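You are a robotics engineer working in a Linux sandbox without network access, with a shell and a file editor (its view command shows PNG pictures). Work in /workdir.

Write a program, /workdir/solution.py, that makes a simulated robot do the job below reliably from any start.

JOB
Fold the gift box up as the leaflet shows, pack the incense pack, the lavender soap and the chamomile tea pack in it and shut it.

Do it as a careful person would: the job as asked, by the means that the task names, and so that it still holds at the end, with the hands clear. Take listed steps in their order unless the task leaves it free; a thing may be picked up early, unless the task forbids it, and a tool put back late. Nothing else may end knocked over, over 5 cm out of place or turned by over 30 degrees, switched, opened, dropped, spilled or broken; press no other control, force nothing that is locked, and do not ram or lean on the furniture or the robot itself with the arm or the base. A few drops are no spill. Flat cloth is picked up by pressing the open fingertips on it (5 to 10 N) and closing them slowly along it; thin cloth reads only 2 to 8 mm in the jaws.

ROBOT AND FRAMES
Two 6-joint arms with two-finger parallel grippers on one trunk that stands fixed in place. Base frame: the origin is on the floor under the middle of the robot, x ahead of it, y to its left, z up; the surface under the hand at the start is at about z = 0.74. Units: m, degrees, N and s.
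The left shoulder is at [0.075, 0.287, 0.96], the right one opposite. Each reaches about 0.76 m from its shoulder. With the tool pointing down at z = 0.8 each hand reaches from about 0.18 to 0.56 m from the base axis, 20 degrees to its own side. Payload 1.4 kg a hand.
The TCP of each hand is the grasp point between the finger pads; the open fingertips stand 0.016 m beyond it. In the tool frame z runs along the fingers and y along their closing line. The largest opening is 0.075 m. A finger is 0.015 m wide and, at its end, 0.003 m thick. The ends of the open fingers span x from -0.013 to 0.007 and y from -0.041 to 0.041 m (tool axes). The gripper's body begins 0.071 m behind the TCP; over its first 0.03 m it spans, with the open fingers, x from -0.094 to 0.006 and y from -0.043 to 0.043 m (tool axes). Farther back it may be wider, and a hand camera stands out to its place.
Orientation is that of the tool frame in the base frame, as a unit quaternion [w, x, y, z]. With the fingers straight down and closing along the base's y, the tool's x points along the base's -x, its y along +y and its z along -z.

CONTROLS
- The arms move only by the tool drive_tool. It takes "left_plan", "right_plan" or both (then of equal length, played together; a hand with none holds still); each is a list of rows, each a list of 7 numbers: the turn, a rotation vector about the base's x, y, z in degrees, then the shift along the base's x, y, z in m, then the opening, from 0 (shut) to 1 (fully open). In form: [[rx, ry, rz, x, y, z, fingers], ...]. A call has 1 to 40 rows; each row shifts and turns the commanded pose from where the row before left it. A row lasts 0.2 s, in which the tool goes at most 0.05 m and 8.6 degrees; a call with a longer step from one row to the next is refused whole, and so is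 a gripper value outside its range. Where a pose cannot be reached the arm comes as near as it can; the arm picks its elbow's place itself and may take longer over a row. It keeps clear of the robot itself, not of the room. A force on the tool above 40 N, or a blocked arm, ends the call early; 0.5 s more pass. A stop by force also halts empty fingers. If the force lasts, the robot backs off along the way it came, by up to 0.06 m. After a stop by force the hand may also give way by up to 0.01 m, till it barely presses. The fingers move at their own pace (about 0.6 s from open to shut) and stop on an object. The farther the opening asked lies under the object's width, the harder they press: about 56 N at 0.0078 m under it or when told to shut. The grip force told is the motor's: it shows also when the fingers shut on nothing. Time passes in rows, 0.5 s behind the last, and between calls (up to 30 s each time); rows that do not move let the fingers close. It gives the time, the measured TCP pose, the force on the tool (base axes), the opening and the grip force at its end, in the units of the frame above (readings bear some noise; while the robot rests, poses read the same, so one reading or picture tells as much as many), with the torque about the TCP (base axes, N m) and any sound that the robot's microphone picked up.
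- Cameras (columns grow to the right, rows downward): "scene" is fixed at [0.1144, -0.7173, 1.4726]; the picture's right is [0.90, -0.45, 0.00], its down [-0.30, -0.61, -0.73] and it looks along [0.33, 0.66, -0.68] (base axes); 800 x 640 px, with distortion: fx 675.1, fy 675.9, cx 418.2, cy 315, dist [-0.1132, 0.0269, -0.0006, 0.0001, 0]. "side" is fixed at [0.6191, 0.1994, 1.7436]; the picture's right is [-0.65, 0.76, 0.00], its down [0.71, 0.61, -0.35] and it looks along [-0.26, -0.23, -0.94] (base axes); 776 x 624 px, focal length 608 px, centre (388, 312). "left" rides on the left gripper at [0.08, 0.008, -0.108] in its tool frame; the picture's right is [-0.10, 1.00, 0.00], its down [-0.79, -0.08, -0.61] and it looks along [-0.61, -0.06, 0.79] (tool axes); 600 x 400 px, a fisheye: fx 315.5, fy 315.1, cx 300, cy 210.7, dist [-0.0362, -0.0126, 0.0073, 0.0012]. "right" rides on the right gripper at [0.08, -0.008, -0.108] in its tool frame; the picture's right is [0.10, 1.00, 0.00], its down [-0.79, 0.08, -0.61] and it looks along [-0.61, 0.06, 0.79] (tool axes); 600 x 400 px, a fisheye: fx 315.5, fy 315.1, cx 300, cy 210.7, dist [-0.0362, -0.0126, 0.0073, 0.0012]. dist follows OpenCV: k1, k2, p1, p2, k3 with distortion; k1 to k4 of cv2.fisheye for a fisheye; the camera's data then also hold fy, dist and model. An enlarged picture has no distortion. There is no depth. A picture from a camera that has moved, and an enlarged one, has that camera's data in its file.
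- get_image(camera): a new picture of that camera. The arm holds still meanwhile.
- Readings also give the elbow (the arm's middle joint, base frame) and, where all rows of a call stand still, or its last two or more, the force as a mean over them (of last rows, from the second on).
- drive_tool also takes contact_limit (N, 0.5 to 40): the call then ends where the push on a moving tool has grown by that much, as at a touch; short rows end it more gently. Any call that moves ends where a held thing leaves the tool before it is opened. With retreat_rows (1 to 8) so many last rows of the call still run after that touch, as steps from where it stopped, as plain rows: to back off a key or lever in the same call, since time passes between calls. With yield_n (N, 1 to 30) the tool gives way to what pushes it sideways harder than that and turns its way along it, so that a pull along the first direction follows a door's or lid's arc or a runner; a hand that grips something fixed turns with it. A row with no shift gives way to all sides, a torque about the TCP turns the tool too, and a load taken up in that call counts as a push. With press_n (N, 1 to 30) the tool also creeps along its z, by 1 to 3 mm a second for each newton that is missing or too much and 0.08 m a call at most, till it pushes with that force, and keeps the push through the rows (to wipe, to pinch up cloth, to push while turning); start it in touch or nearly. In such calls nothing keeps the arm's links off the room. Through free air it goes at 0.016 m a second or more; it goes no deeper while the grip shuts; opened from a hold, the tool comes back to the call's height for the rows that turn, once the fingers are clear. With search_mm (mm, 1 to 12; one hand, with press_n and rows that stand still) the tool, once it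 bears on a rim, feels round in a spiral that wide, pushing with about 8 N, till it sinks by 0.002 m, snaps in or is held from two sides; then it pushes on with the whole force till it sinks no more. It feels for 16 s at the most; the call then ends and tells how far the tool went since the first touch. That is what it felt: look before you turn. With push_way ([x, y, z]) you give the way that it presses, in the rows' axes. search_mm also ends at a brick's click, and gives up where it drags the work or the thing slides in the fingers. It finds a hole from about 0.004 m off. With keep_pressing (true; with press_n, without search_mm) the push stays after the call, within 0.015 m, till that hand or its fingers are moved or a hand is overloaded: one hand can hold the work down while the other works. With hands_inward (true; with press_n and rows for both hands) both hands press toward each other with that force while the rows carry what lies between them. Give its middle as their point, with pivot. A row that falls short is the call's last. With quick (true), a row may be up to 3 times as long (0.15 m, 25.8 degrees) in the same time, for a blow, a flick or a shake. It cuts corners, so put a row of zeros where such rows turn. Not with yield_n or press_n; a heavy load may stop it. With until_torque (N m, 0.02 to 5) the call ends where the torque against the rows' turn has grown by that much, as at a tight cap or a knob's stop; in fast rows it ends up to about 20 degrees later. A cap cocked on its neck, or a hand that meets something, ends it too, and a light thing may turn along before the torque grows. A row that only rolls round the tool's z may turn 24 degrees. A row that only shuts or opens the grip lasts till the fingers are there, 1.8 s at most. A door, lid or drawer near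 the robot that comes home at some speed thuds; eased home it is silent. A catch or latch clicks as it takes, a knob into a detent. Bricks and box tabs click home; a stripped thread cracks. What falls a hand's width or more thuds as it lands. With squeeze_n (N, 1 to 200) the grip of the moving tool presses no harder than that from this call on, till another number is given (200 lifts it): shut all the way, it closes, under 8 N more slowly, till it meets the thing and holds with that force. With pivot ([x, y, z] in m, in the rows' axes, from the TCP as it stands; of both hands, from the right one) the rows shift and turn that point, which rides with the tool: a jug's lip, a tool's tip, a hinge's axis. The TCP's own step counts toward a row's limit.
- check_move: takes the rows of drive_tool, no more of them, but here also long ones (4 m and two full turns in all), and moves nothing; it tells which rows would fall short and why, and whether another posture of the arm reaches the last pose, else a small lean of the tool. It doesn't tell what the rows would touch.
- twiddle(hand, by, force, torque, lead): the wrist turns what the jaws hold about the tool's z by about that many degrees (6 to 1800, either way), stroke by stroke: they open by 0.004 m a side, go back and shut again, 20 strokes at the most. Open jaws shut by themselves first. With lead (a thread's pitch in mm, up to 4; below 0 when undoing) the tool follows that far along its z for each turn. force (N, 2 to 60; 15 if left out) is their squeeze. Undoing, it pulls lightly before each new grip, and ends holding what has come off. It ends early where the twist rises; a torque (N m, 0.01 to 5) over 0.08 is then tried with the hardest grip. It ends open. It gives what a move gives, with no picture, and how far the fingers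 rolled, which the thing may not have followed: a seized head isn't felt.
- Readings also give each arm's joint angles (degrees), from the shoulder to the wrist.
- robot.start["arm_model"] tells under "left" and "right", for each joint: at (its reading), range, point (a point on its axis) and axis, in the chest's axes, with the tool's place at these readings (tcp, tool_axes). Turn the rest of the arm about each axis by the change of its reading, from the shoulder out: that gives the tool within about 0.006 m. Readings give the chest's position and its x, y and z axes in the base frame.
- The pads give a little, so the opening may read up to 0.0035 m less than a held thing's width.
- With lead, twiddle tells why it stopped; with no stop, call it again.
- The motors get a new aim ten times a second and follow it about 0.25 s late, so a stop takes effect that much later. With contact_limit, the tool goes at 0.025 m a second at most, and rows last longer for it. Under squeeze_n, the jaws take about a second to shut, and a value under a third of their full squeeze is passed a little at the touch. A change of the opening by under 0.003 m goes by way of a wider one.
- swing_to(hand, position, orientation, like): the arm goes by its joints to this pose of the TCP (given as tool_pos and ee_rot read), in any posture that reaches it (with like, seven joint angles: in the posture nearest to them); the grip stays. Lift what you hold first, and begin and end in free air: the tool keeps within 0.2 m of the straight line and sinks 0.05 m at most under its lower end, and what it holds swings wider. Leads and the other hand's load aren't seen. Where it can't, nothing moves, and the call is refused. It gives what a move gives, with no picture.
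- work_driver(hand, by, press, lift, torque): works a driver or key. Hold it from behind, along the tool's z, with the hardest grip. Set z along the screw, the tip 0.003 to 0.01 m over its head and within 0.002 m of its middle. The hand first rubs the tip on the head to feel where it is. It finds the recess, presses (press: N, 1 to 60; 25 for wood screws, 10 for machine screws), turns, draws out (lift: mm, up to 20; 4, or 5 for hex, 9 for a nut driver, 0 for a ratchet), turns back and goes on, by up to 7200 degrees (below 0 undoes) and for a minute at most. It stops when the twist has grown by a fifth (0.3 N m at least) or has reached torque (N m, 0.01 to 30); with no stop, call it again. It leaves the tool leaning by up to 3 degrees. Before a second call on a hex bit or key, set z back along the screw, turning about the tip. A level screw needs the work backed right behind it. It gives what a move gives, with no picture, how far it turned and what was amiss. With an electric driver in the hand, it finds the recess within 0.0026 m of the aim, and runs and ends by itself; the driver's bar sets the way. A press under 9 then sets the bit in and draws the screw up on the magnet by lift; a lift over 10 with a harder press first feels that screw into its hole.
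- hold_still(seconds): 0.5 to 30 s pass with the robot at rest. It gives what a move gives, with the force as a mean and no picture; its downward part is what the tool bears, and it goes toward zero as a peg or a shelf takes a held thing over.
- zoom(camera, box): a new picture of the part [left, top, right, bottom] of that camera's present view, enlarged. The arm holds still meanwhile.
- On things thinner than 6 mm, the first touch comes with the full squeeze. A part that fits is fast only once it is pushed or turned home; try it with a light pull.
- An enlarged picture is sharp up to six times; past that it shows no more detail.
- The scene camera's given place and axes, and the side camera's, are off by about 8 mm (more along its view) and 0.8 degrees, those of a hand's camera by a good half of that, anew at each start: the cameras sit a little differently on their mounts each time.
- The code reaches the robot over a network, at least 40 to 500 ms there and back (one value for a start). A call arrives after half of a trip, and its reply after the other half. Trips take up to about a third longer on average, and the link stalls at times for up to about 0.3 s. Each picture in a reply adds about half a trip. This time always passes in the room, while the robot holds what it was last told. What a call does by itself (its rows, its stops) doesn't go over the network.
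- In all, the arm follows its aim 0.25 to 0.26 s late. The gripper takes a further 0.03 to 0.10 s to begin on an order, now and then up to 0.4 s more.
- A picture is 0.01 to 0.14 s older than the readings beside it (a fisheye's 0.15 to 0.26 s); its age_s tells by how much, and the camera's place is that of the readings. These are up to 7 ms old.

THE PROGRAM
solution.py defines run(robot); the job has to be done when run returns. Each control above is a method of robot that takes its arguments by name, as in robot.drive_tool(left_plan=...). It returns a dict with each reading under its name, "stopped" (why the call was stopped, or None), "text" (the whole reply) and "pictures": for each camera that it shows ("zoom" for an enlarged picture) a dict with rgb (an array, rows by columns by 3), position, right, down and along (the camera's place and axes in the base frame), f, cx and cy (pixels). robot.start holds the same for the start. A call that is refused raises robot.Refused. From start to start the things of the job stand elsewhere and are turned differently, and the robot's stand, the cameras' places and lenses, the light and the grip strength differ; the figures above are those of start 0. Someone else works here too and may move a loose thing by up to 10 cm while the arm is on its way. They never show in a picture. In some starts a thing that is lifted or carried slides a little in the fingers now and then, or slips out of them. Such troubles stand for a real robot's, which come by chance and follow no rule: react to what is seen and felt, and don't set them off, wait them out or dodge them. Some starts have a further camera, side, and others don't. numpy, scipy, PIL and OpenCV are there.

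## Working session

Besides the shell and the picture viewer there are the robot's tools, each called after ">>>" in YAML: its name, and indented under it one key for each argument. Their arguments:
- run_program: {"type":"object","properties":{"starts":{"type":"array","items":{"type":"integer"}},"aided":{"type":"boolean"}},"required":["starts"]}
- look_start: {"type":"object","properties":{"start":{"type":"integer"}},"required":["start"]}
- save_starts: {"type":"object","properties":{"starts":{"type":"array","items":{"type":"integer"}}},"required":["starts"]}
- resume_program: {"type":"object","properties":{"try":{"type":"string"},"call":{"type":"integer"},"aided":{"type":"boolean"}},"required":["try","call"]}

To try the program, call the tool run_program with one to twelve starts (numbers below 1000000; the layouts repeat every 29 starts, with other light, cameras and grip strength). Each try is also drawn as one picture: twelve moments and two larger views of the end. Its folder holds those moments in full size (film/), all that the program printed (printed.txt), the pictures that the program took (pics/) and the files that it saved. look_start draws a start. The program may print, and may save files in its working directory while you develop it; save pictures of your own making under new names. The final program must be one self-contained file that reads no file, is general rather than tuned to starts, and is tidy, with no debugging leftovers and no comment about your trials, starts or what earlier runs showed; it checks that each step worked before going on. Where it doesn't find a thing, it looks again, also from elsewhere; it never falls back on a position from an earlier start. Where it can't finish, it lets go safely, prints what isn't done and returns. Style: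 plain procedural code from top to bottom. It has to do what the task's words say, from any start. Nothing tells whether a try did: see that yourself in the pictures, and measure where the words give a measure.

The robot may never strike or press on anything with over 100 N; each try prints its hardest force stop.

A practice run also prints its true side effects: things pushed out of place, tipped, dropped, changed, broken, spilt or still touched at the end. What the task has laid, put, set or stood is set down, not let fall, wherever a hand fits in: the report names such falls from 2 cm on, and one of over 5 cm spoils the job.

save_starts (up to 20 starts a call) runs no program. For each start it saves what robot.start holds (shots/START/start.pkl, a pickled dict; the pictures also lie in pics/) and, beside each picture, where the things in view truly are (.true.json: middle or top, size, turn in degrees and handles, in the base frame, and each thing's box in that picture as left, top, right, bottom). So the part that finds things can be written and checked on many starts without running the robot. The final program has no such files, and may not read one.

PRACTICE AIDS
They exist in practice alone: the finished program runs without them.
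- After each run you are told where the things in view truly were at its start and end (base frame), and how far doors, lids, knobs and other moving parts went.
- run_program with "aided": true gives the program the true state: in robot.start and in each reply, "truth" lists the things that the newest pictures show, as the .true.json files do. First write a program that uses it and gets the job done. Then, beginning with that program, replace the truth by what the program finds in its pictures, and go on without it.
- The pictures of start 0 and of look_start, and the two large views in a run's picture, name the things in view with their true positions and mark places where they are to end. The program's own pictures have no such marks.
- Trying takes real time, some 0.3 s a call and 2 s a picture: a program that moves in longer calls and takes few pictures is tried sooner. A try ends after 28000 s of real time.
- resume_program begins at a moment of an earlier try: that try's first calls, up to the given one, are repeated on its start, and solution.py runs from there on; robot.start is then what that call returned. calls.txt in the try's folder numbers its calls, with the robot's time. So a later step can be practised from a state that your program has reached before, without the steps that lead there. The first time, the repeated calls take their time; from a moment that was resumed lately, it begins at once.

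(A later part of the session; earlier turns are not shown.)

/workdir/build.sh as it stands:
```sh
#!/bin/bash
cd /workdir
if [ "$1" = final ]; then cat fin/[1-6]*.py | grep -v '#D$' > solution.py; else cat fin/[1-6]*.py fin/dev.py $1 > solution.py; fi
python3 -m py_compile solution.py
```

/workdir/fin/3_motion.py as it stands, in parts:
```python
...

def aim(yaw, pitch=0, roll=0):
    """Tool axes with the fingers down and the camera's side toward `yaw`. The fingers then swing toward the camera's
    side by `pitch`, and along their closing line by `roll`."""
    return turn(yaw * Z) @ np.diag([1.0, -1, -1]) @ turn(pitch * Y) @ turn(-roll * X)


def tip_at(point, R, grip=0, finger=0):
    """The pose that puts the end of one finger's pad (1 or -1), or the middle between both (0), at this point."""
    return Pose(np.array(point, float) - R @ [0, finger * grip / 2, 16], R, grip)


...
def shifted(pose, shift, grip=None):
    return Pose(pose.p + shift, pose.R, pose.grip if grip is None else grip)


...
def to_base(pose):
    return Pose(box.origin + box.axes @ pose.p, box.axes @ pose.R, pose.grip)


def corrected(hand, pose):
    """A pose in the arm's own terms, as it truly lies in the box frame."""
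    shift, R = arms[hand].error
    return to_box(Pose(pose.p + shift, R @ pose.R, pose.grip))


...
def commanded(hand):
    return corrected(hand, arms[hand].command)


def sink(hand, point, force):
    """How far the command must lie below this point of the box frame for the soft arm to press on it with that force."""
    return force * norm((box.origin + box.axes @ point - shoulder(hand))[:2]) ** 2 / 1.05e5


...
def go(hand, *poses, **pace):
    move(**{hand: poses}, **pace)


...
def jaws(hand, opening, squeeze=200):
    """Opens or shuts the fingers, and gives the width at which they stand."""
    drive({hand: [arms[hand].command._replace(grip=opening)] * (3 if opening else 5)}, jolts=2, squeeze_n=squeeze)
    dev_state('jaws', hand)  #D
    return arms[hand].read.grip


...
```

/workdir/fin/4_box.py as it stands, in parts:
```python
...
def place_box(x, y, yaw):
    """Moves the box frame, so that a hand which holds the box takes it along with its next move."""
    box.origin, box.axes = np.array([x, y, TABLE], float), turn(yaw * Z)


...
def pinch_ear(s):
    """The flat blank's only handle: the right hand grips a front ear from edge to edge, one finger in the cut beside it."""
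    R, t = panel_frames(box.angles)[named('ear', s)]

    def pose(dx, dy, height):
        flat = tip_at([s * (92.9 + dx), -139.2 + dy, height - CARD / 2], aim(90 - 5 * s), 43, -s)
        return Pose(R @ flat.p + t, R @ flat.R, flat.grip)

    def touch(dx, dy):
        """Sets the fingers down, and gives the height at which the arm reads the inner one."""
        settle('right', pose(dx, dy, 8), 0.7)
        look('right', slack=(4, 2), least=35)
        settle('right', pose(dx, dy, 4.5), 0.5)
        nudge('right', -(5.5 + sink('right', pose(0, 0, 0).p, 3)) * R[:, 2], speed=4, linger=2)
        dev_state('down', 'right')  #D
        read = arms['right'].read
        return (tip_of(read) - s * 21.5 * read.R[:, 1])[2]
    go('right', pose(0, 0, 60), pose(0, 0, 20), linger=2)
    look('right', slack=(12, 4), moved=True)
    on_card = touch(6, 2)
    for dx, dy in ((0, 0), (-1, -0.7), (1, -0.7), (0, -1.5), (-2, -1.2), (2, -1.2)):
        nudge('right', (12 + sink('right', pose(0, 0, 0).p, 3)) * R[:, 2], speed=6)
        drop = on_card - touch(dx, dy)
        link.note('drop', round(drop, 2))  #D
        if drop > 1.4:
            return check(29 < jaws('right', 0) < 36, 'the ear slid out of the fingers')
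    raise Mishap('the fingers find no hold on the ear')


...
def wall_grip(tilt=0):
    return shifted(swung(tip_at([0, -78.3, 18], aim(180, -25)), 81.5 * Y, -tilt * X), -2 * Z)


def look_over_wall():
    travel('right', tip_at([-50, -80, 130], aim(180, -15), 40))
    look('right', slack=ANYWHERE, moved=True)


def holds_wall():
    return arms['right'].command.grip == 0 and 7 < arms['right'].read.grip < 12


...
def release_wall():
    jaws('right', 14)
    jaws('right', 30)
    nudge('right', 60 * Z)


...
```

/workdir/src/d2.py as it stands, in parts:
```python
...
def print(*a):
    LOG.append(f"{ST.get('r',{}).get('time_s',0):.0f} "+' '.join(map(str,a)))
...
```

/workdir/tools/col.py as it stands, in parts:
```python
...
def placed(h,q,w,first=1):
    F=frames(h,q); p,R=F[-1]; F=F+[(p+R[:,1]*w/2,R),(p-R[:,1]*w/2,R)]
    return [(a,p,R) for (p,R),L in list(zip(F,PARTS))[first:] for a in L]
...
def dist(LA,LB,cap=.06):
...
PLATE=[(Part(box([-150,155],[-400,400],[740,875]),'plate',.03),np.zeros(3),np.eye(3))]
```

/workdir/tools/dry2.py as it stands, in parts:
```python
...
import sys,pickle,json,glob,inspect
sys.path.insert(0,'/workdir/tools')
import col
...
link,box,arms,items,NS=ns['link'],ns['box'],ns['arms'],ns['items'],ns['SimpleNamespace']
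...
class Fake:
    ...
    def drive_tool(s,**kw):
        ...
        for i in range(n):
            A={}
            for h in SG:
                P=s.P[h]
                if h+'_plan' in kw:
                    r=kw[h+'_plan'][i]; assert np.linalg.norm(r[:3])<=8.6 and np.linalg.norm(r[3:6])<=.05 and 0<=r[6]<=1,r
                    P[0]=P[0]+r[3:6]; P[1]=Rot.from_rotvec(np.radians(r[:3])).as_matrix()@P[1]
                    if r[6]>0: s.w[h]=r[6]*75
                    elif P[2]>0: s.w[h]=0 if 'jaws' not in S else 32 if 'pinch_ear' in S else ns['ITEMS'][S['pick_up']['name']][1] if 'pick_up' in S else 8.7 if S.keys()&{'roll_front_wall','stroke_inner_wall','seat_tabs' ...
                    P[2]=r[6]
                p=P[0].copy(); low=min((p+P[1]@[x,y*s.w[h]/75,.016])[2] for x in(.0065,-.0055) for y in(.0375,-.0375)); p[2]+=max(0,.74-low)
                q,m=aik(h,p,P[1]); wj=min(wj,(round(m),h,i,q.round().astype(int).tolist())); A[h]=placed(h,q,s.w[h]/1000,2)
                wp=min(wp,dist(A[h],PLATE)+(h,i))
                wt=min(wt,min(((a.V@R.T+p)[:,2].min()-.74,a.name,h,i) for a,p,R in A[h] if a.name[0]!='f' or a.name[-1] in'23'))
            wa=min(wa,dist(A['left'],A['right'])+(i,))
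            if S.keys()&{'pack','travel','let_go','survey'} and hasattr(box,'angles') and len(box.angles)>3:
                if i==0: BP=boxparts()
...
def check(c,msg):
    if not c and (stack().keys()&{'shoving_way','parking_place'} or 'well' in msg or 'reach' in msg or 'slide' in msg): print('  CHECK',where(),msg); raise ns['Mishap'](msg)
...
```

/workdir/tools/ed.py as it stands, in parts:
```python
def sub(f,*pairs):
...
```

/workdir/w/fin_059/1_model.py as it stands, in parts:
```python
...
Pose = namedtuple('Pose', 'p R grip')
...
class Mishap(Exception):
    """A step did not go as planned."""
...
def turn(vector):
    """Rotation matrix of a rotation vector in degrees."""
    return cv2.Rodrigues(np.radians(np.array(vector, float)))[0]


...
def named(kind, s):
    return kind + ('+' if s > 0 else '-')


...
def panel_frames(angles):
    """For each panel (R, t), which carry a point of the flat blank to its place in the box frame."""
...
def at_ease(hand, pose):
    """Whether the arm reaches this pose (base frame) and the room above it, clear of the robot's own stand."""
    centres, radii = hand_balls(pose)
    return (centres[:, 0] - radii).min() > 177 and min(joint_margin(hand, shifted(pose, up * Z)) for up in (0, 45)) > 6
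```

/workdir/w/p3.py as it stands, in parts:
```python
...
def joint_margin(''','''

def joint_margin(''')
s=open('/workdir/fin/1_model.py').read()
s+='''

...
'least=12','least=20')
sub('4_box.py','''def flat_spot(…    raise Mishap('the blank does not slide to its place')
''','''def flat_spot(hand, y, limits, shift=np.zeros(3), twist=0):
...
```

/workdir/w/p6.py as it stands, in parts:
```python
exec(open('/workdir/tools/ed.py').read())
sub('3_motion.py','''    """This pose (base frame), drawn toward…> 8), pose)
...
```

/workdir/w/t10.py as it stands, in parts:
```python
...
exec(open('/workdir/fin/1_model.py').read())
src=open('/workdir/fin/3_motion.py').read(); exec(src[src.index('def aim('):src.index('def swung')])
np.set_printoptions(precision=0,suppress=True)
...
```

```bash
cd /workdir && python3 - <<'EOF'
exec(open('tools/ed.py').read())
sub('4_box.py',
'''    R, t = panel_frames(box.angles)[named('ear', s)]

    def pose(dx, dy, height):…Pose(R @ flat.p + t, R @ flat.R, flat.grip)
''','''    def pose(dx, dy, height):
        return tip_at([s * (92.9 + dx), -139.2 + dy, height], aim(90 - 5 * s), 43, -s)
''',
"-(5.5 + sink('right', pose(0, 0, 0).p, 3)) * R[:, 2]","-(5.5 + sink('right', pose(0, 0, 0).p, 3)) * Z",
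"(12 + sink('right', pose(0, 0, 0).p, 3)) * R[:, 2]","(12 + sink('right', pose(0, 0, 0).p, 3)) * Z",
'''        if drop > 1.4:
            return check(29 < jaws('right', 0) < 36,''','''        if drop > 1.4 + box.angles.get(named('side', s), 0) / 10:
            return check(24 < jaws('right', 0) < 36,''',
"    go('right', pose(0, 0, 60), pose(0, 0, 20), linger=2)","    go('right', pose(0, 0, 60), pose(5, 0, 24), linger=2)",
'''def carry_box(x, y, yaw):…speed=10, spin=3)
''','''def grip_wall(grip):
    go('right', shifted(grip, 55 * Z, 30))
    go('right', shifted(grip, 0, 30), speed=15)
    jaws('right', 0, 28)
    check(holds_wall(), 'the fingers missed the front wall')


def slide_box(x, y, yaw):
    held = commanded('right')
    place_box(x, y, yaw)
    go('right', shifted(held, Z), held, speed=10, spin=3)


def carry_box(x, y, yaw):
    """The right hand slides the box to this place by its front wall, and keeps hold of it. Close to the robot's
    stand only an upright hand fits in."""
    if not holds_wall():
        look_over_wall()
        if not at_ease('right', to_base(wall_grip())):
            grip_wall(tip_at([50, -78.3, 18], aim(180, 4)))
            slide_box(x, y, yaw)
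            release_wall()
            look_over_wall()
        grip_wall(wall_grip())
    slide_box(x, y, yaw)
''')
EOF
sed -i "s/'seat_tabs','carry_box'/'seat_tabs','grip_wall'/" tools/dry2.py
cat > w/t11.py <<'EOF'
import sys; sys.path.insert(0,'/workdir/tools')
import col
from col import aik,placed,dist,PLATE
exec(open('/workdir/fin/1_model.py').read())
src=open('/workdir/fin/3_motion.py').read(); exec(src[src.index('def aim('):src.index('def corrected')])
for x,y,yaw in product((270,300,335,380,470),(-130,-30,70),(-20,0,20)):
    box.origin,box.axes=np.array([x,y,740.]),turn(yaw*Z); out=[]
    for g in (tip_at([0,-78.3,16],aim(180,-25),30),tip_at([50,-78.3,18],aim(180,4),30),tip_at([50,-78.3,73],aim(180,4),30),tip_at([-50,-80,130],aim(180,-15),40)):
        p=to_base(g); q,m=aik('right',p.p/1000,p.R); out.append((int(at_ease('right',p)),round(m),round(dist(placed('right',q,.03,2),PLATE)[0]*1000)))
    if not out[0][0] or min(o[1] for o in (out[0],out[3]))<8 or out[0][2]<15: print(x,y,yaw,out)
EOF
python3 w/t11.py
```

```text
270 -130 -20 [(0, 16, -49), (1, 47, 38), (1, 45, 60), (0, 32, 21)]
270 -130 0 [(0, 16, -31), (1, 52, 60), (1, 41, 60), (0, 32, 46)]
270 -130 20 [(0, 20, -8), (1, 48, 60), (1, 37, 60), (0, 35, 59)]
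270 -30 -20 [(0, 35, -49), (1, 54, 36), (1, 43, 60), (0, 36, 21)]
270 -30 0 [(0, 32, -31), (1, 48, 60), (1, 37, 60), (0, 43, 46)]
270 -30 20 [(0, 34, -8), (1, 41, 60), (1, 32, 60), (0, 46, 60)]
270 70 -20 [(0, 34, -49), (1, 47, 41), (1, 37, 60), (0, 31, 20)]
270 70 0 [(0, 54, -31), (1, 39, 60), (1, 29, 60), (0, 39, 46)]
270 70 20 [(0, 54, -8), (1, 29, 60), (1, 20, 60), (0, 44, 57)]
300 -130 -20 [(0, 21, -27), (1, 54, 60), (1, 42, 60), (0, 36, 43)]
300 -130 0 [(0, 22, -6), (1, 49, 60), (1, 38, 60), (0, 36, 60)]
300 -130 20 [(0, 27, 22), (1, 44, 60), (1, 34, 60), (0, 40, 60)]
300 -30 -20 [(0, 39, -27), (1, 51, 60), (1, 40, 60), (0, 38, 43)]
300 -30 0 [(0, 37, -6), (1, 44, 60), (1, 34, 60), (0, 44, 60)]
300 -30 20 [(0, 39, 22), (1, 37, 60), (1, 28, 60), (0, 48, 60)]
300 70 -20 [(0, 39, -27), (1, 44, 59), (1, 34, 60), (0, 31, 43)]
300 70 0 [(0, 58, -6), (1, 34, 60), (1, 25, 60), (0, 39, 60)]
300 70 20 [(0, 59, 22), (1, 23, 60), (0, 14, 60), (0, 44, 60)]
335 -130 -20 [(0, 28, 4), (1, 50, 60), (1, 39, 60), (0, 41, 60)]
335 -130 0 [(0, 29, 29), (1, 44, 60), (1, 34, 60), (0, 42, 60)]
335 -30 -20 [(0, 44, 4), (1, 46, 60), (1, 36, 60), (0, 39, 60)]
335 -30 0 [(0, 43, 29), (1, 39, 60), (1, 29, 60), (0, 45, 60)]
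335 70 -20 [(0, 44, 4), (1, 39, 60), (1, 30, 60), (0, 31, 60)]
335 70 0 [(0, 63, 29), (1, 28, 60), (1, 19, 60), (0, 39, 60)]
```

```bash
cd /workdir && cat > w/x_short.py <<'EOF'

UNTIL='ears'; SKIP=('clear the incense',)
FAIL={'the side did not rise':1}
_check=check
def check(c,msg):
    if FAIL.get(msg,0)>0 and c: FAIL[msg]-=1; raise Mishap('FORCED '+msg)
    _check(c,msg)
_co=carry_out
def carry_out(title,step,*a):
    if UNTIL in title: return False
    if any(k in title for k in SKIP): return True
    if 'near side' in title: FAIL['the side did not rise']=1
    return _co(title,step,*a)
EOF
sed -i "s/SKIP=('clear the incense',)/SKIP=()/" w/x_short.py; ./build.sh w/x_short.py
```

```text
(no output)
```

>>> run_program:
  starts: [4,10,13,6]
  aided: true

```text
start 4: the program ran to its end; ended at 1045 s after 530 calls; force stops 0; side effects: none; picture: runs/061_start4/film.png
truly, at the start (base frame, m): gift box middle [0.412, -0.119, 0.741], turned -22.0 degrees; incense pack middle [0.607, -0.142, 0.75], turned 90.0 degrees; gift box inside top [0.412, -0.117, 0.743], turned -22.0 degrees; lavender soap middle [0.522, 0.397, 0.75], turned 76.0 degrees; chamomile tea pack middle [0.395, 0.322, 0.75], turned 87.0 degrees; gift box left side middle [0.304, -0.075, 0.741], turned to 0.0 degrees (shut 90.0, open 0.0); gift box left back ear middle [0.344, 0.022, 0.741], turned to 0.0 degrees (shut 90.0, open 0.0); gift box left front ear middle [0.264, -0.175, 0.741], turned to -0.0 degrees (shut 90.0, open 0.0); gift box back wall middle [0.451, -0.021, 0.741], turned to -0.0 degrees (shut 90.0, open 0.0); gift box front wall middle [0.372, -0.217, 0.741], turned to -0.0 degrees (shut 90.0, open 0.0); gift box wall top middle [0.362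, -0.242, 0.741], turned to -0.0 degrees (shut 90.0, open 0.0); gift box inner wall middle [0.352, -0.267, 0.741], turned to 0.0 degrees (shut 90.0, open 0.0); gift box left lid wing middle [0.393, 0.115, 0.741], turned to 0.0 degrees (shut 90.0, open 0.0); gift box right side middle [0.519, -0.162, 0.741], turned to 0.0 degrees (shut 90.0, open 0.0); gift box lid middle [0.489, 0.073, 0.741], turned to 0.0 degrees (shut 90.0, open 0.0); gift box right back ear middle [0.558, -0.064, 0.741], turned to 0.0 degrees (shut 90.0, open 0.0)
truly, at the end (base frame, m): gift box middle [0.391, -0.087, 0.742], turned 12.0 degrees; incense pack middle [0.611, -0.343, 0.75], turned -3.0 degrees; gift box inside top [0.391, -0.085, 0.743], turned 12.0 degrees; lavender soap middle [0.522, 0.397, 0.75], turned 76.0 degrees; chamomile tea pack middle [0.402, 0.367, 0.75], turned 12.0 degrees; gift box left front ear middle [0.319, -0.212, 0.765], turned to -9.8 degrees (shut 90.0, open 0.0); gift box lid flap middle [0.327, 0.209, 0.741], turned to 0.0 degrees (shut 90.0, open 0.0); gift box inner wall middle [0.425, -0.243, 0.742], turned to 0.1 degrees (shut 90.0, open 0.0); gift box wall top middle [0.42, -0.217, 0.742], turned to 0.0 degrees (shut 90.0, open 0.0); gift box front wall middle [0.414, -0.19, 0.742], turned to 0.6 degrees (shut 90.0, open 0.0); gift box left side middle [0.301, -0.107, 0.766], turned to 86.8 degrees (shut 90.0, open 0.0); gift box lid middle [0.347, 0.115, 0.741], turned to 0.1 degrees (shut 90.0, open 0.0); gift box left lid wing middle [0.244, 0.095, 0.742], turned to 0.6 degrees (shut 90.0, open 0.0); gift box right lid wing middle [0.45, 0.14, 0.742], turned to 0.6 degrees (shut 90.0, open 0.0); gift box right front ear middle [0.513, -0.169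, 0.765], turned to -18.7 degrees (shut 90.0, open 0.0); gift box right side middle [0.481, -0.067, 0.766], turned to 88.4 degrees (shut 90.0, open 0.0)
truly, parts that move: gift box left side turns from 90 (shut) to 0 (open) degrees: 0 at the start, 0 to 146 on the way, 86.8 at the end; gift box left back ear turns from 90 (shut) to 0 (open) degrees: 0 at the start, -23.2 to 0.4 on the way, -10.1 at the end; gift box left front ear turns from 90 (shut) to 0 (open) degrees: -0 at the start, -22.8 to 0.8 on the way, -9.8 at the end; gift box back wall turns from 90 (shut) to 0 (open) degrees: -0 at the start, -1.2 to 1.9 on the way, -0.1 at the end; gift box front wall turns from 90 (shut) to 0 (open) degrees: -0 at the start, -1.9 to 1 on the way, 0.6 at the end; gift box wall top turns from 90 (shut) to 0 (open) degrees: -0 at the start, -0.1 to 0.4 on the way, 0 at the end; gift box inner wall turns from 90 (shut) to 0 (open) degrees: 0 at the start, 0 to 1.1 on the way, 0.1 at the end; gift box left lid wing turns from 90 (shut) to 0 (open) degrees: 0 at the start, 0 to 0.7 on the way, 0.6 at the end
fold the far side up: FORCED the side did not rise
fold the near side up: FORCED the side did not rise
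fold the near side up: the fingers find no hold on the ear
fold the near side up: the fingers find no hold on the ear
Not done: fold the ears in; fold and lock the front wall; raise the back wall; fold the near wing; fold the far wing; fold the flap; set the box down for packing; pack the incense pack; pack the lavender soap; pack the chamomile tea pack; shut the lid

start 10: the program ran to its end; ended at 748 s after 470 calls; force stops 0; side effects: none; picture: runs/061_start10/film.png
truly, at the start (base frame, m): gift box middle [0.324, -0.172, 0.741], turned -29.0 degrees; incense pack middle [0.411, -0.492, 0.75], turned -139.0 degrees; gift box inside top [0.325, -0.171, 0.743], turned -29.0 degrees; lavender soap middle [0.524, 0.14, 0.75], turned -47.0 degrees; chamomile tea pack middle [0.401, 0.219, 0.75], turned 104.0 degrees; gift box left back ear middle [0.275, -0.024, 0.741], turned to 0.0 degrees (shut 90.0, open 0.0); gift box left lid wing middle [0.335, 0.062, 0.741], turned to 0.0 degrees (shut 90.0, open 0.0); gift box back wall middle [0.376, -0.08, 0.741], turned to -0.0 degrees (shut 90.0, open 0.0); gift box lid middle [0.425, 0.008, 0.741], turned to 0.0 degrees (shut 90.0, open 0.0); gift box left side middle [0.223, -0.115, 0.741], turned to 0.0 degrees (shut 90.0, open 0.0); gift box front wall middle [0.272, -0.264, 0.741], turned to -0.0 degrees (shut 90.0, open 0.0); gift box wall top middle [0.259, -0.288, 0.741], turned to -0.0 degrees (shut 90.0, open 0.0); gift box inner wall middle [0.246, -0.312, 0.741], turned to 0.0 degrees (shut 90.0, open 0.0); gift box right front ear middle [0.372, -0.322, 0.741], turned to -0.0 degrees (shut 90.0, open 0.0); gift box lid flap middle [0.472, 0.092, 0.741], turned to 0.0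 degrees (shut 90.0, open 0.0); gift box right side middle [0.425, -0.229, 0.741], turned to 0.0 degrees (shut 90.0, open 0.0)
truly, at the end (base frame, m): gift box middle [0.39, -0.093, 0.742], turned 12.0 degrees; incense pack middle [0.411, -0.492, 0.75], turned -139.0 degrees; gift box inside top [0.389, -0.091, 0.743], turned 12.0 degrees; lavender soap middle [0.578, 0.309, 0.75], turned 7.0 degrees; chamomile tea pack middle [0.405, 0.37, 0.75], turned -166.0 degrees; gift box left front ear middle [0.317, -0.218, 0.765], turned to -6.5 degrees (shut 90.0, open 0.0); gift box lid flap middle [0.328, 0.203, 0.742], turned to 0.0 degrees (shut 90.0, open 0.0); gift box inner wall middle [0.422, -0.25, 0.743], turned to 0.3 degrees (shut 90.0, open 0.0); gift box wall top middle [0.417, -0.223, 0.742], turned to -0.2 degrees (shut 90.0, open 0.0); gift box front wall middle [0.411, -0.197, 0.742], turned to 1.0 degrees (shut 90.0, open 0.0); gift box left side middle [0.298, -0.112, 0.766], turned to 85.7 degrees (shut 90.0, open 0.0); gift box lid middle [0.348, 0.109, 0.741], turned to 0.1 degrees (shut 90.0, open 0.0); gift box right front ear middle [0.509, -0.177, 0.765], turned to -15.3 degrees (shut 90.0, open 0.0); gift box left lid wing middle [0.244, 0.09, 0.742], turned to 1.0 degrees (shut 90.0, open 0.0); gift box right lid wing middle [0.45, 0.133, 0.742], turned to 0.9 degrees (shut 90.0, open 0.0); gift box right side middle [0.48, -0.074, 0.766], turned to 88.1 degrees (shut 90.0, open 0.0)
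truly, parts that move: gift box left back ear turns from 90 (shut) to 0 (open) degrees: 0 at the start, -18.5 to 3.7 on the way, -6.9 at the end; gift box left lid wing turns from 90 (shut) to 0 (open) degrees: 0 at the start, 0 to 1.1 on the way, 1 at the end; gift box back wall turns from 90 (shut) to 0 (open) degrees: -0 at the start, -1.5 to 3.9 on the way, -0.1 at the end; gift box lid turns from 90 (shut) to 0 (open) degrees: 0 at the start, -0.5 to 0.5 on the way, 0.1 at the end; gift box left side turns from 90 (shut) to 0 (open) degrees: 0 at the start, 0 to 144.2 on the way, 85.7 at the end; gift box front wall turns from 90 (shut) to 0 (open) degrees: -0 at the start, -3.3 to 1.3 on the way, 1 at the end; gift box wall top turns from 90 (shut) to 0 (open) degrees: -0 at the start, -0.3 to 0.8 on the way, -0.2 at the end; gift box inner wall turns from 90 (shut) to 0 (open) degrees: 0 at the start, 0 to 1.7 on the way, 0.3 at the end
fold the far side up: FORCED the side did not rise
fold the near side up: FORCED the side did not rise
fold the near side up: the fingers find no hold on the ear
fold the near side up: the fingers find no hold on the ear
Not done: fold the ears in; fold and lock the front wall; raise the back wall; fold the near wing; fold the far wing; fold the flap; set the box down for packing; pack the incense pack; pack the lavender soap; pack the chamomile tea pack; shut the lid

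start 13: the program ran to its end; ended at 885 s after 515 calls; force stops 0; side effects: none; picture: runs/061_start13/film.png
truly, at the start (base frame, m): gift box middle [0.481, -0.05, 0.741], turned 163.0 degrees; incense pack middle [0.616, -0.328, 0.75], turned 11.0 degrees; gift box inside top [0.481, -0.052, 0.743], turned 163.0 degrees; lavender soap middle [0.322, 0.289, 0.75], turned 126.0 degrees; chamomile tea pack middle [0.553, 0.314, 0.75], turned -132.0 degrees; gift box right back ear middle [0.341, -0.118, 0.741], turned to 0.0 degrees (shut 90.0, open 0.0); gift box right front ear middle [0.401, 0.086, 0.741], turned to -0.0 degrees (shut 90.0, open 0.0); gift box right lid wing middle [0.321, -0.221, 0.741], turned to 0.0 degrees (shut 90.0, open 0.0); gift box right side middle [0.371, -0.017, 0.741], turned to 0.0 degrees (shut 90.0, open 0.0); gift box back wall middle [0.451, -0.152, 0.741], turned to -0.0 degrees (shut 90.0, open 0.0); gift box lid middle [0.423, -0.248, 0.741], turned to 0.0 degrees (shut 90.0, open 0.0); gift box wall top middle [0.52, 0.077, 0.741], turned to -0.0 degrees (shut 90.0, open 0.0); gift box inner wall middle [0.527, 0.103, 0.741], turned to 0.0 degrees (shut 90.0, open 0.0); gift box front wall middle [0.512, 0.051, 0.741], turned to -0.0 degrees (shut 90.0, open 0.0); gift box lid flap middle [0.395, -0.34, 0.741], turned to 0.0 degrees (shut 90.0, open 0.0); gift box left lid wing middle [0.523, -0.281, 0.741], turned to 0.0 degrees (shut 90.0, open 0.0)
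truly, at the end (base frame, m): gift box middle [0.372, 0.093, 0.742], turned -177.0 degrees; incense pack middle [0.341, -0.397, 0.75], turned -20.0 degrees; gift box inside top [0.372, 0.091, 0.743], turned -177.0 degrees; lavender soap middle [0.346, 0.429, 0.75], turned -154.0 degrees; chamomile tea pack middle [0.581, 0.338, 0.75], turned -175.0 degrees; gift box inner wall middle [0.363, 0.253, 0.742], turned to 0.2 degrees (shut 90.0, open 0.0); gift box right front ear middle [0.252, 0.194, 0.75], turned to -0.6 degrees (shut 90.0, open 0.0); gift box wall top middle [0.365, 0.226, 0.742], turned to -0.2 degrees (shut 90.0, open 0.0); gift box front wall middle [0.366, 0.199, 0.742], turned to 0.0 degrees (shut 90.0, open 0.0); gift box lid flap middle [0.389, -0.209, 0.741], turned to 0.0 degrees (shut 90.0, open 0.0); gift box left front ear middle [0.465, 0.205, 0.765], turned to -12.7 degrees (shut 90.0, open 0.0); gift box right lid wing middle [0.279, -0.122, 0.742], turned to 1.1 degrees (shut 90.0, open 0.0); gift box right side middle [0.258, 0.087, 0.75], turned to 21.4 degrees (shut 90.0, open 0.0); gift box lid middle [0.384, -0.113, 0.741], turned to 0.0 degrees (shut 90.0, open 0.0); gift box left side middle [0.465, 0.098, 0.766], turned to 87.3 degrees (shut 90.0, open 0.0); gift box left lid wing middle [0.489, -0.11, 0.742], turned to 0.2 degrees (shut 90.0, open 0.0)
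truly, parts that move: gift box right back ear turns from 90 (shut) to 0 (open) degrees: 0 at the start, 0 to 0.6 on the way, 0.5 at the end; gift box right front ear turns from 90 (shut) to 0 (open) degrees: -0 at the start, -1.8 to 1.4 on the way, -0.6 at the end; gift box right lid wing turns from 90 (shut) to 0 (open) degrees: 0 at the start, 0 to 1.2 on the way, 1.1 at the end; gift box right side turns from 90 (shut) to 0 (open) degrees: 0 at the start, 0 to 47.9 on the way, 21.4 at the end; gift box back wall turns from 90 (shut) to 0 (open) degrees: -0 at the start, -1.6 to 0.6 on the way, -0 at the end; gift box lid turns from 90 (shut) to 0 (open) degrees: 0 at the start, -0.6 to 0.5 on the way, 0 at the end; gift box wall top turns from 90 (shut) to 0 (open) degrees: -0 at the start, -0.2 to 0.9 on the way, -0.2 at the end; gift box inner wall turns from 90 (shut) to 0 (open) degrees: 0 at the start, 0 to 1.8 on the way, 0.2 at the end
fold the far side up: FORCED the side did not rise
fold the near side up: FORCED the side did not rise
fold the near side up: the fingers find no hold on the ear
fold the near side up: the fingers find no hold on the ear
fold the near side up: the fingers find no hold on the ear
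Not done: fold the near side up; fold the ears in; fold and lock the front wall; raise the back wall; fold the near wing; fold the far wing; fold the flap; set the box down for packing; pack the incense pack; pack the lavender soap; pack the chamomile tea pack; shut the lid

start 6: the program ran to its end; ended at 647 s after 417 calls; force stops 1, the hardest at 40 N; side effects: none; picture: runs/061_start6/film.png
truly, at the start (base frame, m): gift box middle [0.309, -0.069, 0.741], turned 22.0 degrees; incense pack middle [0.638, -0.322, 0.75], turned 168.0 degrees; gift box inside top [0.309, -0.067, 0.743], turned 22.0 degrees; lavender soap middle [0.229, 0.347, 0.75], turned -73.0 degrees; chamomile tea pack middle [0.466, 0.374, 0.75], turned -74.0 degrees; gift box front wall middle [0.35, -0.166, 0.741], turned to -0.0 degrees (shut 90.0, open 0.0); gift box wall top middle [0.36, -0.192, 0.741], turned to -0.0 degrees (shut 90.0, open 0.0); gift box right side middle [0.416, -0.024, 0.741], turned to 0.0 degrees (shut 90.0, open 0.0); gift box left side middle [0.203, -0.113, 0.741], turned to 0.0 degrees (shut 90.0, open 0.0); gift box inner wall middle [0.371, -0.217, 0.741], turned to 0.0 degrees (shut 90.0, open 0.0); gift box back wall middle [0.269, 0.029, 0.741], turned to -0.0 degrees (shut 90.0, open 0.0); gift box right front ear middle [0.457, -0.124, 0.741], turned to -0.0 degrees (shut 90.0, open 0.0); gift box right lid wing middle [0.327, 0.165, 0.741], turned to 0.0 degrees (shut 90.0, open 0.0); gift box left front ear middle [0.244, -0.212, 0.741], turned to -0.0 degrees (shut 90.0, open 0.0); gift box lid middle [0.231, 0.122, 0.741], turned to 0.0 degrees (shut 90.0, open 0.0); gift box right back ear middle [0.376, 0.073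, 0.741], turned to 0.0 degrees (shut 90.0, open 0.0)
truly, at the end (base frame, m): gift box middle [0.364, -0.101, 0.742], turned -2.0 degrees; incense pack middle [0.638, -0.322, 0.75], turned 168.0 degrees; gift box inside top [0.364, -0.1, 0.743], turned -2.0 degrees; lavender soap middle [0.345, 0.429, 0.75], turned 26.0 degrees; chamomile tea pack middle [0.466, 0.374, 0.75], turned -74.0 degrees; gift box inner wall middle [0.358, -0.261, 0.742], turned to 0.2 degrees (shut 90.0, open 0.0); gift box wall top middle [0.359, -0.235, 0.742], turned to -0.1 degrees (shut 90.0, open 0.0); gift box left front ear middle [0.246, -0.204, 0.749], turned to -0.7 degrees (shut 90.0, open 0.0); gift box front wall middle [0.36, -0.207, 0.742], turned to 0.0 degrees (shut 90.0, open 0.0); gift box lid flap middle [0.376, 0.201, 0.742], turned to 0.0 degrees (shut 90.0, open 0.0); gift box right front ear middle [0.459, -0.212, 0.765], turned to -13.7 degrees (shut 90.0, open 0.0); gift box left lid wing middle [0.267, 0.112, 0.742], turned to 1.0 degrees (shut 90.0, open 0.0); gift box left side middle [0.25, -0.097, 0.749], turned to 19.2 degrees (shut 90.0, open 0.0); gift box lid middle [0.373, 0.105, 0.741], turned to 0.0 degrees (shut 90.0, open 0.0); gift box right side middle [0.457, -0.105, 0.766], turned to 87.9 degrees (shut 90.0, open 0.0); gift box right lid wing middle [0.478, 0.104, 0.742], turned to 0.1 degrees (shut 90.0, open 0.0)
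truly, parts that move: gift box front wall turns from 90 (shut) to 0 (open) degrees: -0 at the start, -2.4 to 1.1 on the way, 0 at the end; gift box wall top turns from 90 (shut) to 0 (open) degrees: -0 at the start, -0.2 to 0.6 on the way, -0.1 at the end; gift box right side turns from 90 (shut) to 0 (open) degrees: 0 at the start, 0 to 148.6 on the way, 87.9 at the end; gift box left side turns from 90 (shut) to 0 (open) degrees: 0 at the start, 0 to 48.4 on the way, 19.2 at the end; gift box inner wall turns from 90 (shut) to 0 (open) degrees: 0 at the start, 0 to 1.3 on the way, 0.2 at the end; gift box back wall turns from 90 (shut) to 0 (open) degrees: -0 at the start, -1.2 to 1.6 on the way, -0 at the end; gift box right front ear turns from 90 (shut) to 0 (open) degrees: -0 at the start, -29.4 to 0.6 on the way, -13.7 at the end; gift box right lid wing turns from 90 (shut) to 0 (open) degrees: 0 at the start, 0 to 0.2 on the way, 0.1 at the end
fold the far side up: FORCED the side did not rise
fold the near side up: FORCED the side did not rise
fold the near side up: the arm met something
fold the near side up: the fingers find no hold on the ear
fold the near side up: the fingers find no hold on the ear
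Not done: fold the near side up; fold the ears in; fold and lock the front wall; raise the back wall; fold the near wing; fold the far wing; fold the flap; set the box down for packing; pack the incense pack; pack the lavender soap; pack the chamomile tea pack; shut the lid
```

```bash
cd /workdir && sed -n '/far side up 0/,/near side up 3/p' runs/061_start4/log.txt | cut -c1-125 | grep -v " s0 " | head -150
```

```text
178 == fold the far side up 0
182 look#27 l n204 b0.00 d 1,9,0 t 0,0,1 est 412,-120,-22 true 412,-119,-22
187 look#28 r n146 b0.00 d -5,-10,0 t 0,-1,-1 est 405,-128,-23 true 412,-119,-22
187 drag [-34.4   4.3] 18 [('93,303,0', -180), ('-104,-165,0', 92)]
199   s1 l w0.2 tip -27,320,7 e 23,4,15 F 2,0,2 | 
199   s1 r w0.0 tip -78,-178,1 e -6,2,4 F -2,0,2 | 
201   s2 -51,316,0 l w0.2 tip -50,318,7 e 24,5,15 F 3,1,1 | 
201   s2 -71,-180,0 r w0.0 tip -74,-180,1 e -9,1,5 F -3,1,3 | 
206 look#29 l n196 b0.00 d 0,17,0 t 0,0,-1 est 375,-111,-5 true 382,-116,-4
213 look#30 r n163 b0.00 d 1,-3,0 t 0,0,0 est 375,-127,-5 true 382,-116,-4
213 drag [-33.3  30.7] 18 [('93,303,0', -180), ('-104,-165,0', 90)]
225   s1 l w0.2 tip -37,343,-2 e 12,0,4 F 2,0,1 | 
225   s1 r w0.0 tip -98,-164,0 e -26,-10,4 F -4,-5,11 | 
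228   s2 -50,343,0 l w0.2 tip -53,344,-2 e 9,1,3 F 1,0,0 | 
228   s2 -70,-153,0 r w0.0 tip -97,-164,0 e -52,-20,4 F -6,-6,12 | 
233 look#31 l n182 b0.00 d 7,19,-1 t 0,0,0 est 344,-94,13 true 348,-103,14
239 look#32 r n178 b0.00 d 0,0,0 t 0,0,0 est 340,-114,13 true 348,-103,14
239 drag [ 6.  22.2] 2 [('70,300,3', 137), ('0,-199,0', 90)]
248   s1 l w0.2 tip 71,318,1 e 5,-6,4 F 1,-2,0 | 
248   s1 r w0.0 tip 12,-190,0 e -1,-24,6 F -4,-4,6 | 
250   s2 65,325,3 l w0.2 tip 65,330,1 e 5,-1,3 F 1,-1,0 | 
250   s2 13,-165,0 r w0.0 tip 24,-148,-1 e 10,-8,5 F 0,-1,3 | 
254 look#33 l n166 b0.00 d -1,-17,0 t 0,0,0 est 341,-91,15 true 344,-63,16
260 look#34 r n167 b0.00 d 1,-1,-1 t 0,0,0 est 337,-74,15 true 344,-63,16
260 drag [ -0.9 -17.3] 0 [('70,300,3', 135), ('-37,-160,3', -165)]
268   s1 l w0.2 tip 70,292,1 e 0,9,3 F -1,2,2 | 
268   s1 r w0.0 tip -31,-165,3 e 7,11,5 F 0,3,6 | 
269   s2 70,283,3 l w0.2 tip 69,282,0 e 0,9,3 F -1,2,2 | 
269   s2 -39,-177,3 r w0.0 tip -32,-174,3 e 14,14,5 F 1,3,6 | 
274 look#35 l n171 b0.00 d -1,-9,0 t 0,0,0 est 341,-91,15 true 346,-72,16
283 look#36 r n80 b0.01 d -2,-4,2 t 0,-1,0 est 340,-82,15 true 346,-72,16
288 look#37 r n72 b0.01 d 0,0,0 t 0,0,0 est 346,-69,17 true 346,-72,16
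294 down r w42.7 tip 120,-139,3 e 5,-2,10 F 0,-1,5 | 
298 look#38 r n72 b0.01 d 0,1,0 t 0,0,0 est 346,-69,17 true 346,-72,16
305 down r w42.3 tip 114,-141,0 e 5,-1,8 F -1,0,4 | 
305 drop 2.85
307 jaws r w32.0 tip 115,-141,0 e 7,-1,7 F 1,0,3 | 
313 look#39 l n67 b0.00 d 4,4,0 t -1,1,0 side--0(0) side+53(52) est 346,-69,17 true 345,-73,18
313 !! FORCED the side did not rise
313 == fold the far side up 1
316 jaws r w47.7 tip 114,-143,18 e 13,0,10 F -1,0,3 | side+26 ear+2
342 find_box [6435, 6436] est 330,-69,16 true 339,-73,16
348 look#44 r n142 b0.01 d -9,8,0 t -1,0,-1 est 330,-69,16 true 339,-73,16
358 look#45 l n164 b0.00 d 7,7,0 t 0,-1,1 est 340,-73,16 true 339,-73,16
363 look#46 r n135 b0.01 d -9,-7,-1 t 0,0,-1 est 333,-83,15 true 339,-73,16
363 drag [  5.  -10.1] 0 [('15,160,3', 135), ('-15,-160,3', -165)]
369   s1 l w0.0 tip 17,160,2 e -4,10,6 F -2,2,5 | 
369   s1 r w0.0 tip -8,-165,3 e 3,5,6 F -2,2,7 | 
371   s2 21,150,3 l w0.0 tip 17,159,1 e -8,19,5 F -1,3,5 | 
371   s2 -11,-170,3 r w0.0 tip -9,-166,3 e 5,9,6 F 0,3,7 | 
375 look#47 l n154 b0.00 d 8,-10,0 t 0,0,0 est 341,-91,15 true 339,-73,16
378 look#48 r n135 b0.01 d -3,-1,0 t 0,0,0 est 332,-84,15 true 339,-73,16
378 drag [ 7.1 -9.5] 0 [('15,160,3', 135), ('-15,-160,3', -165)]
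384   s1 l w0.0 tip 18,161,2 e -5,10,5 F -2,2,5 | 
384   s1 r w0.0 tip -9,-164,3 e 0,5,6 F -6,2,8 | 
386   s2 23,150,3 l w0.0 tip 19,158,1 e -8,17,5 F -3,3,6 | 
386   s2 -8,-169,3 r w0.0 tip -7,-167,3 e 0,7,6 F -4,2,6 | 
390 look#49 l n151 b0.00 d 6,-7,0 t 0,0,0 est 341,-91,15 true 341,-74,16
397 look#50 l n71 b0.00 d -4,-3,-1 t -1,1,0 side-0(0) side+23(26) est 334,-86,15 true 341,-74,16
407 look#51 r n56 b0.01 d -1,-6,2 t -1,0,0 est 334,-86,15 true 341,-74,16
410 look#52 r n53 b0.01 d -1,1,1 t 0,0,0 est 339,-73,17 true 341,-74,16
417 down r w42.9 tip 120,-139,4 e 3,-1,10 F -2,0,4 | side+24 ear+-2
422 look#53 r n58 b0.01 d -1,-1,0 t 0,0,0 est 339,-73,17 true 341,-75,16
428 down r w42.8 tip 115,-141,0 e 5,-3,6 F -2,0,4 | 
428 drop 3.81
430 jaws r w30.1 tip 116,-141,0 e 5,-3,6 F -2,-1,3 | 
436 look#54 l n59 b0.00 d 3,7,0 t 0,0,0 side--0(0) side+53(55) est 339,-73,17 true 345,-74,18
442 jaws l w2.2 tip 107,41,26 e -1,2,8 F -1,2,3 | side+70 ear+-11
444 jaws r w40.5 tip 122,-141,10 e 13,-3,5 F 0,-1,3 | side+68 ear+-2
447 look#55 l n37 b0.00 d 5,0,-1 t 0,0,1 side+68(67) est 349,-70,17 true 349,-71,16
466 dwell l w1.9 tip 72,33,22 e 3,-8,16 F 0,0,3 | side+151 rear+-39 ear+-38
473 jaws l w39.7 tip 95,42,30 e 2,0,4 F -1,0,2 | side+89 rear+-20 ear+-19
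475 look#56 l n91 b0.00 d -3,3,-2 t 1,0,0 side-0(0) side+85(89) est 371,-100,-1 true 377,-95,0
475 == fold the near side up 0
483 look#57 r n84 b0.01 d -4,-5,1 t 0,0,-1 est 374,-103,-1 true 377,-95,0
487 look#58 r n80 b0.01 d 0,0,0 t 0,0,0 est 377,-95,1 true 377,-95,0
494 down r w43.0 tip -118,-139,3 e 7,-1,3 F -3,-2,9 | 
499 look#59 r n80 b0.01 d 0,-1,0 t 0,0,0 est 377,-95,1 true 378,-95,0
505 down r w43.1 tip -113,-141,1 e 5,-1,0 F -2,-1,5 | 
505 drop 2.23
507 jaws r w32.8 tip -116,-140,0 e 3,0,0 F -2,-2,5 | 
514 look#60 l n107 b0.01 d 4,11,-2 t 1,0,3 side+85(89) side-47(49) est 377,-95,1 true 381,-96,-1
514 !! FORCED the side did not rise
514 == fold the near side up 1
516 jaws r w48.5 tip -113,-140,25 e -1,0,9 F -2,0,4 | side-25 front-2
524 >> right(row 3: joint 4 at its end (1 is at the shoulder); short by 0.004 m and 0.0 degrees)
525 >> right(row 1: joint 4 at its end (1 is at the shoulder); short by 0.029 m and 2.0 degrees)
526 >> right(row 1: joint 4 at its end (1 is at the shoulder); short by 0.028 m and 2.0 degrees)
527 >> right(row 1: joint 4 at its end (1 is at the shoulder); short by 0.028 m and 2.0 degrees)
544 find_box [6475, 6478] est 378,-89,0 true 388,-93,0
550 look#65 r n164 b0.01 d -13,6,0 t 0,0,0 est 378,-89,0 true 388,-93,0
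559 look#66 l n126 b0.00 d 6,9,0 t 0,0,0 est 390,-95,0 true 388,-93,0
564 look#67 r n99 b0.01 d 8,-13,-4 t 1,2,0 est 382,-103,0 true 388,-93,0
564 drag [-11.4   3.3] -1 [('93,303,0', -180), ('104,-165,0', -180)]
571   s1 l w0.0 tip 90,306,-2 e 16,1,7 F 8,-1,-1 | front-0
571   s1 r w0.0 tip 96,-162,0 e 16,1,8 F 3,-1,2 | 
573   s2 72,306,0 l w0.0 tip 76,307,-2 e 20,2,6 F 4,1,0 | 
573   s2 79,-163,0 r w0.0 tip 80,-163,0 e 18,1,8 F 4,0,2 | 
577 look#68 l n130 b0.00 d 8,4,0 t 0,0,0 est 371,-100,-1 true 371,-92,0
584 look#69 l n108 b0.00 d 5,5,-6 t 1,-1,0 side+85(89) side-22(25) est 364,-103,-1 true 371,-92,0
594 look#70 r n70 b0.01 d -17,4,2 t -1,-4,-1 est 364,-103,-1 true 371,-92,0
599 look#71 r n62 b0.01 d 0,0,1 t 0,0,0 est 371,-92,1 true 371,-92,0
605 down r w43.0 tip -119,-139,1 e 2,-1,4 F -2,-1,5 | side-23 ear--2
610 look#72 r n67 b0.01 d 1,-2,1 t 0,0,0 est 371,-92,1 true 370,-92,0
616 down r w42.9 tip -113,-141,1 e 2,-1,3 F -2,0,4 | 
616 drop 0.74
620 look#73 r n65 b0.01 d 0,1,0 t 0,0,0 est 371,-92,1 true 370,-92,0
624 down r w43.0 tip -113,-142,-2 e 1,0,2 F 0,0,2 | 
624 drop 3.25
628 look#74 r n63 b0.01 d 0,-1,0 t 0,0,0 est 371,-92,1 true 370,-92,0
635 down r w43.0 tip -114,-142,0 e 2,-1,2 F 0,1,1 | 
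635 drop 1.67
640 look#75 r n68 b0.01 d 1,0,0 t 0,0,0 est 371,-92,1 true 370,-92,0
645 down r w43.0 tip -114,-143,-2 e 1,-1,1 F 1,1,1 | 
645 drop 3.26
649 look#76 r n71 b0.01 d 1,0,0 t 0,0,0 est 371,-92,1 true 369,-92,0
655 down r w42.9 tip -112,-142,1 e 1,-1,3 F -2,-1,7 | 
655 drop 0.65
659 look#77 r n64 b0.01 d 0,0,0 t 0,0,0 est 371,-92,1 true 369,-92,0
664 down r w43.0 tip -115,-142,1 e 2,0,3 F -1,1,4 | 
664 drop 0.99
664 !! the fingers find no hold on the ear
664 == fold the near side up 2
688 find_box [9170, 9172] est 363,-92,0 true 368,-92,0
694 look#82 r n180 b0.01 d -7,2,0 t 0,0,0 est 363,-92,0 true 368,-92,0
702 look#83 l n187 b0.00 d 7,8,0 t 0,0,0 est 370,-95,-1 true 368,-92,0
707 look#84 r n172 b0.00 d -8,-10,0 t 0,-1,-1 est 361,-103,-1 true 368,-92,0
707 drag [9.5 3.1] 0 [('-93,303,0', 90), ('-104,-165,0', 90)]
716   s1 l w0.0 tip -88,308,-2 e -15,2,2 F -5,-1,6 | 
716   s1 r w0.1 tip -100,-167,-1 e -17,-4,3 F -3,-1,7 | 
718   s2 -72,306,0 l w0.0 tip -87,309,-3 e -30,5,1 F -5,-1,6 | 
718   s2 -82,-162,0 r w0.1 tip -100,-166,0 e -34,-9,3 F -5,-4,9 | 
723 look#85 l n186 b0.00 d 10,4,0 t 0,0,0 est 371,-100,-1 true 368,-92,0
730 look#86 r n173 b0.00 d 0,-2,-1 t 0,0,0 est 361,-104,-1 true 368,-92,0
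730 drag [10.2  4. ] 0 [('-93,303,0', 90), ('-104,-165,0', 90)]
739   s1 l w0.0 tip -89,308,-3 e -16,1,2 F -4,-2,5 | 
739   s1 r w0.1 tip -101,-165,-1 e -19,-3,3 F -5,-1,5 | 
740   s2 -72,307,0 l w0.0 tip -87,309,-3 e -30,4,1 F -5,-1,6 | 
740   s2 -81,-161,0 r w0.1 tip -100,-165,-1 e -37,-6,3 F -5,-2,6 | 
746 look#87 l n185 b0.00 d 7,5,0 t 0,0,1 est 371,-100,-1 true 369,-93,-1
752 look#88 l n119 b0.00 d 4,6,-6 t 1,-1,0 side+85(88) side-22(23) est 362,-105,-2 true 369,-93,-1
762 look#89 r n69 b0.01 d -2,1,0 t 0,-2,0 est 362,-105,-2 true 369,-93,-1
766 look#90 r n64 b0.01 d 0,0,0 t 0,0,0 est 369,-93,-1 true 369,-93,-1
772 down r w42.8 tip -118,-138,2 e 3,1,5 F -3,-1,9 | 
778 look#91 r n65 b0.01 d 1,0,0 t 0,0,0 est 369,-93,-1 true 369,-93,-1
784 down r w42.8 tip -115,-140,1 e 3,0,6 F -1,-1,6 | 
784 drop 0.57
789 look#92 r n68 b0.01 d 0,0,0 t 0,0,0 est 369,-93,-1 true 369,-93,-1
796 down r w42.8 tip -112,-141,1 e 2,0,5 F -2,-2,4 | 
796 drop 0.81
```

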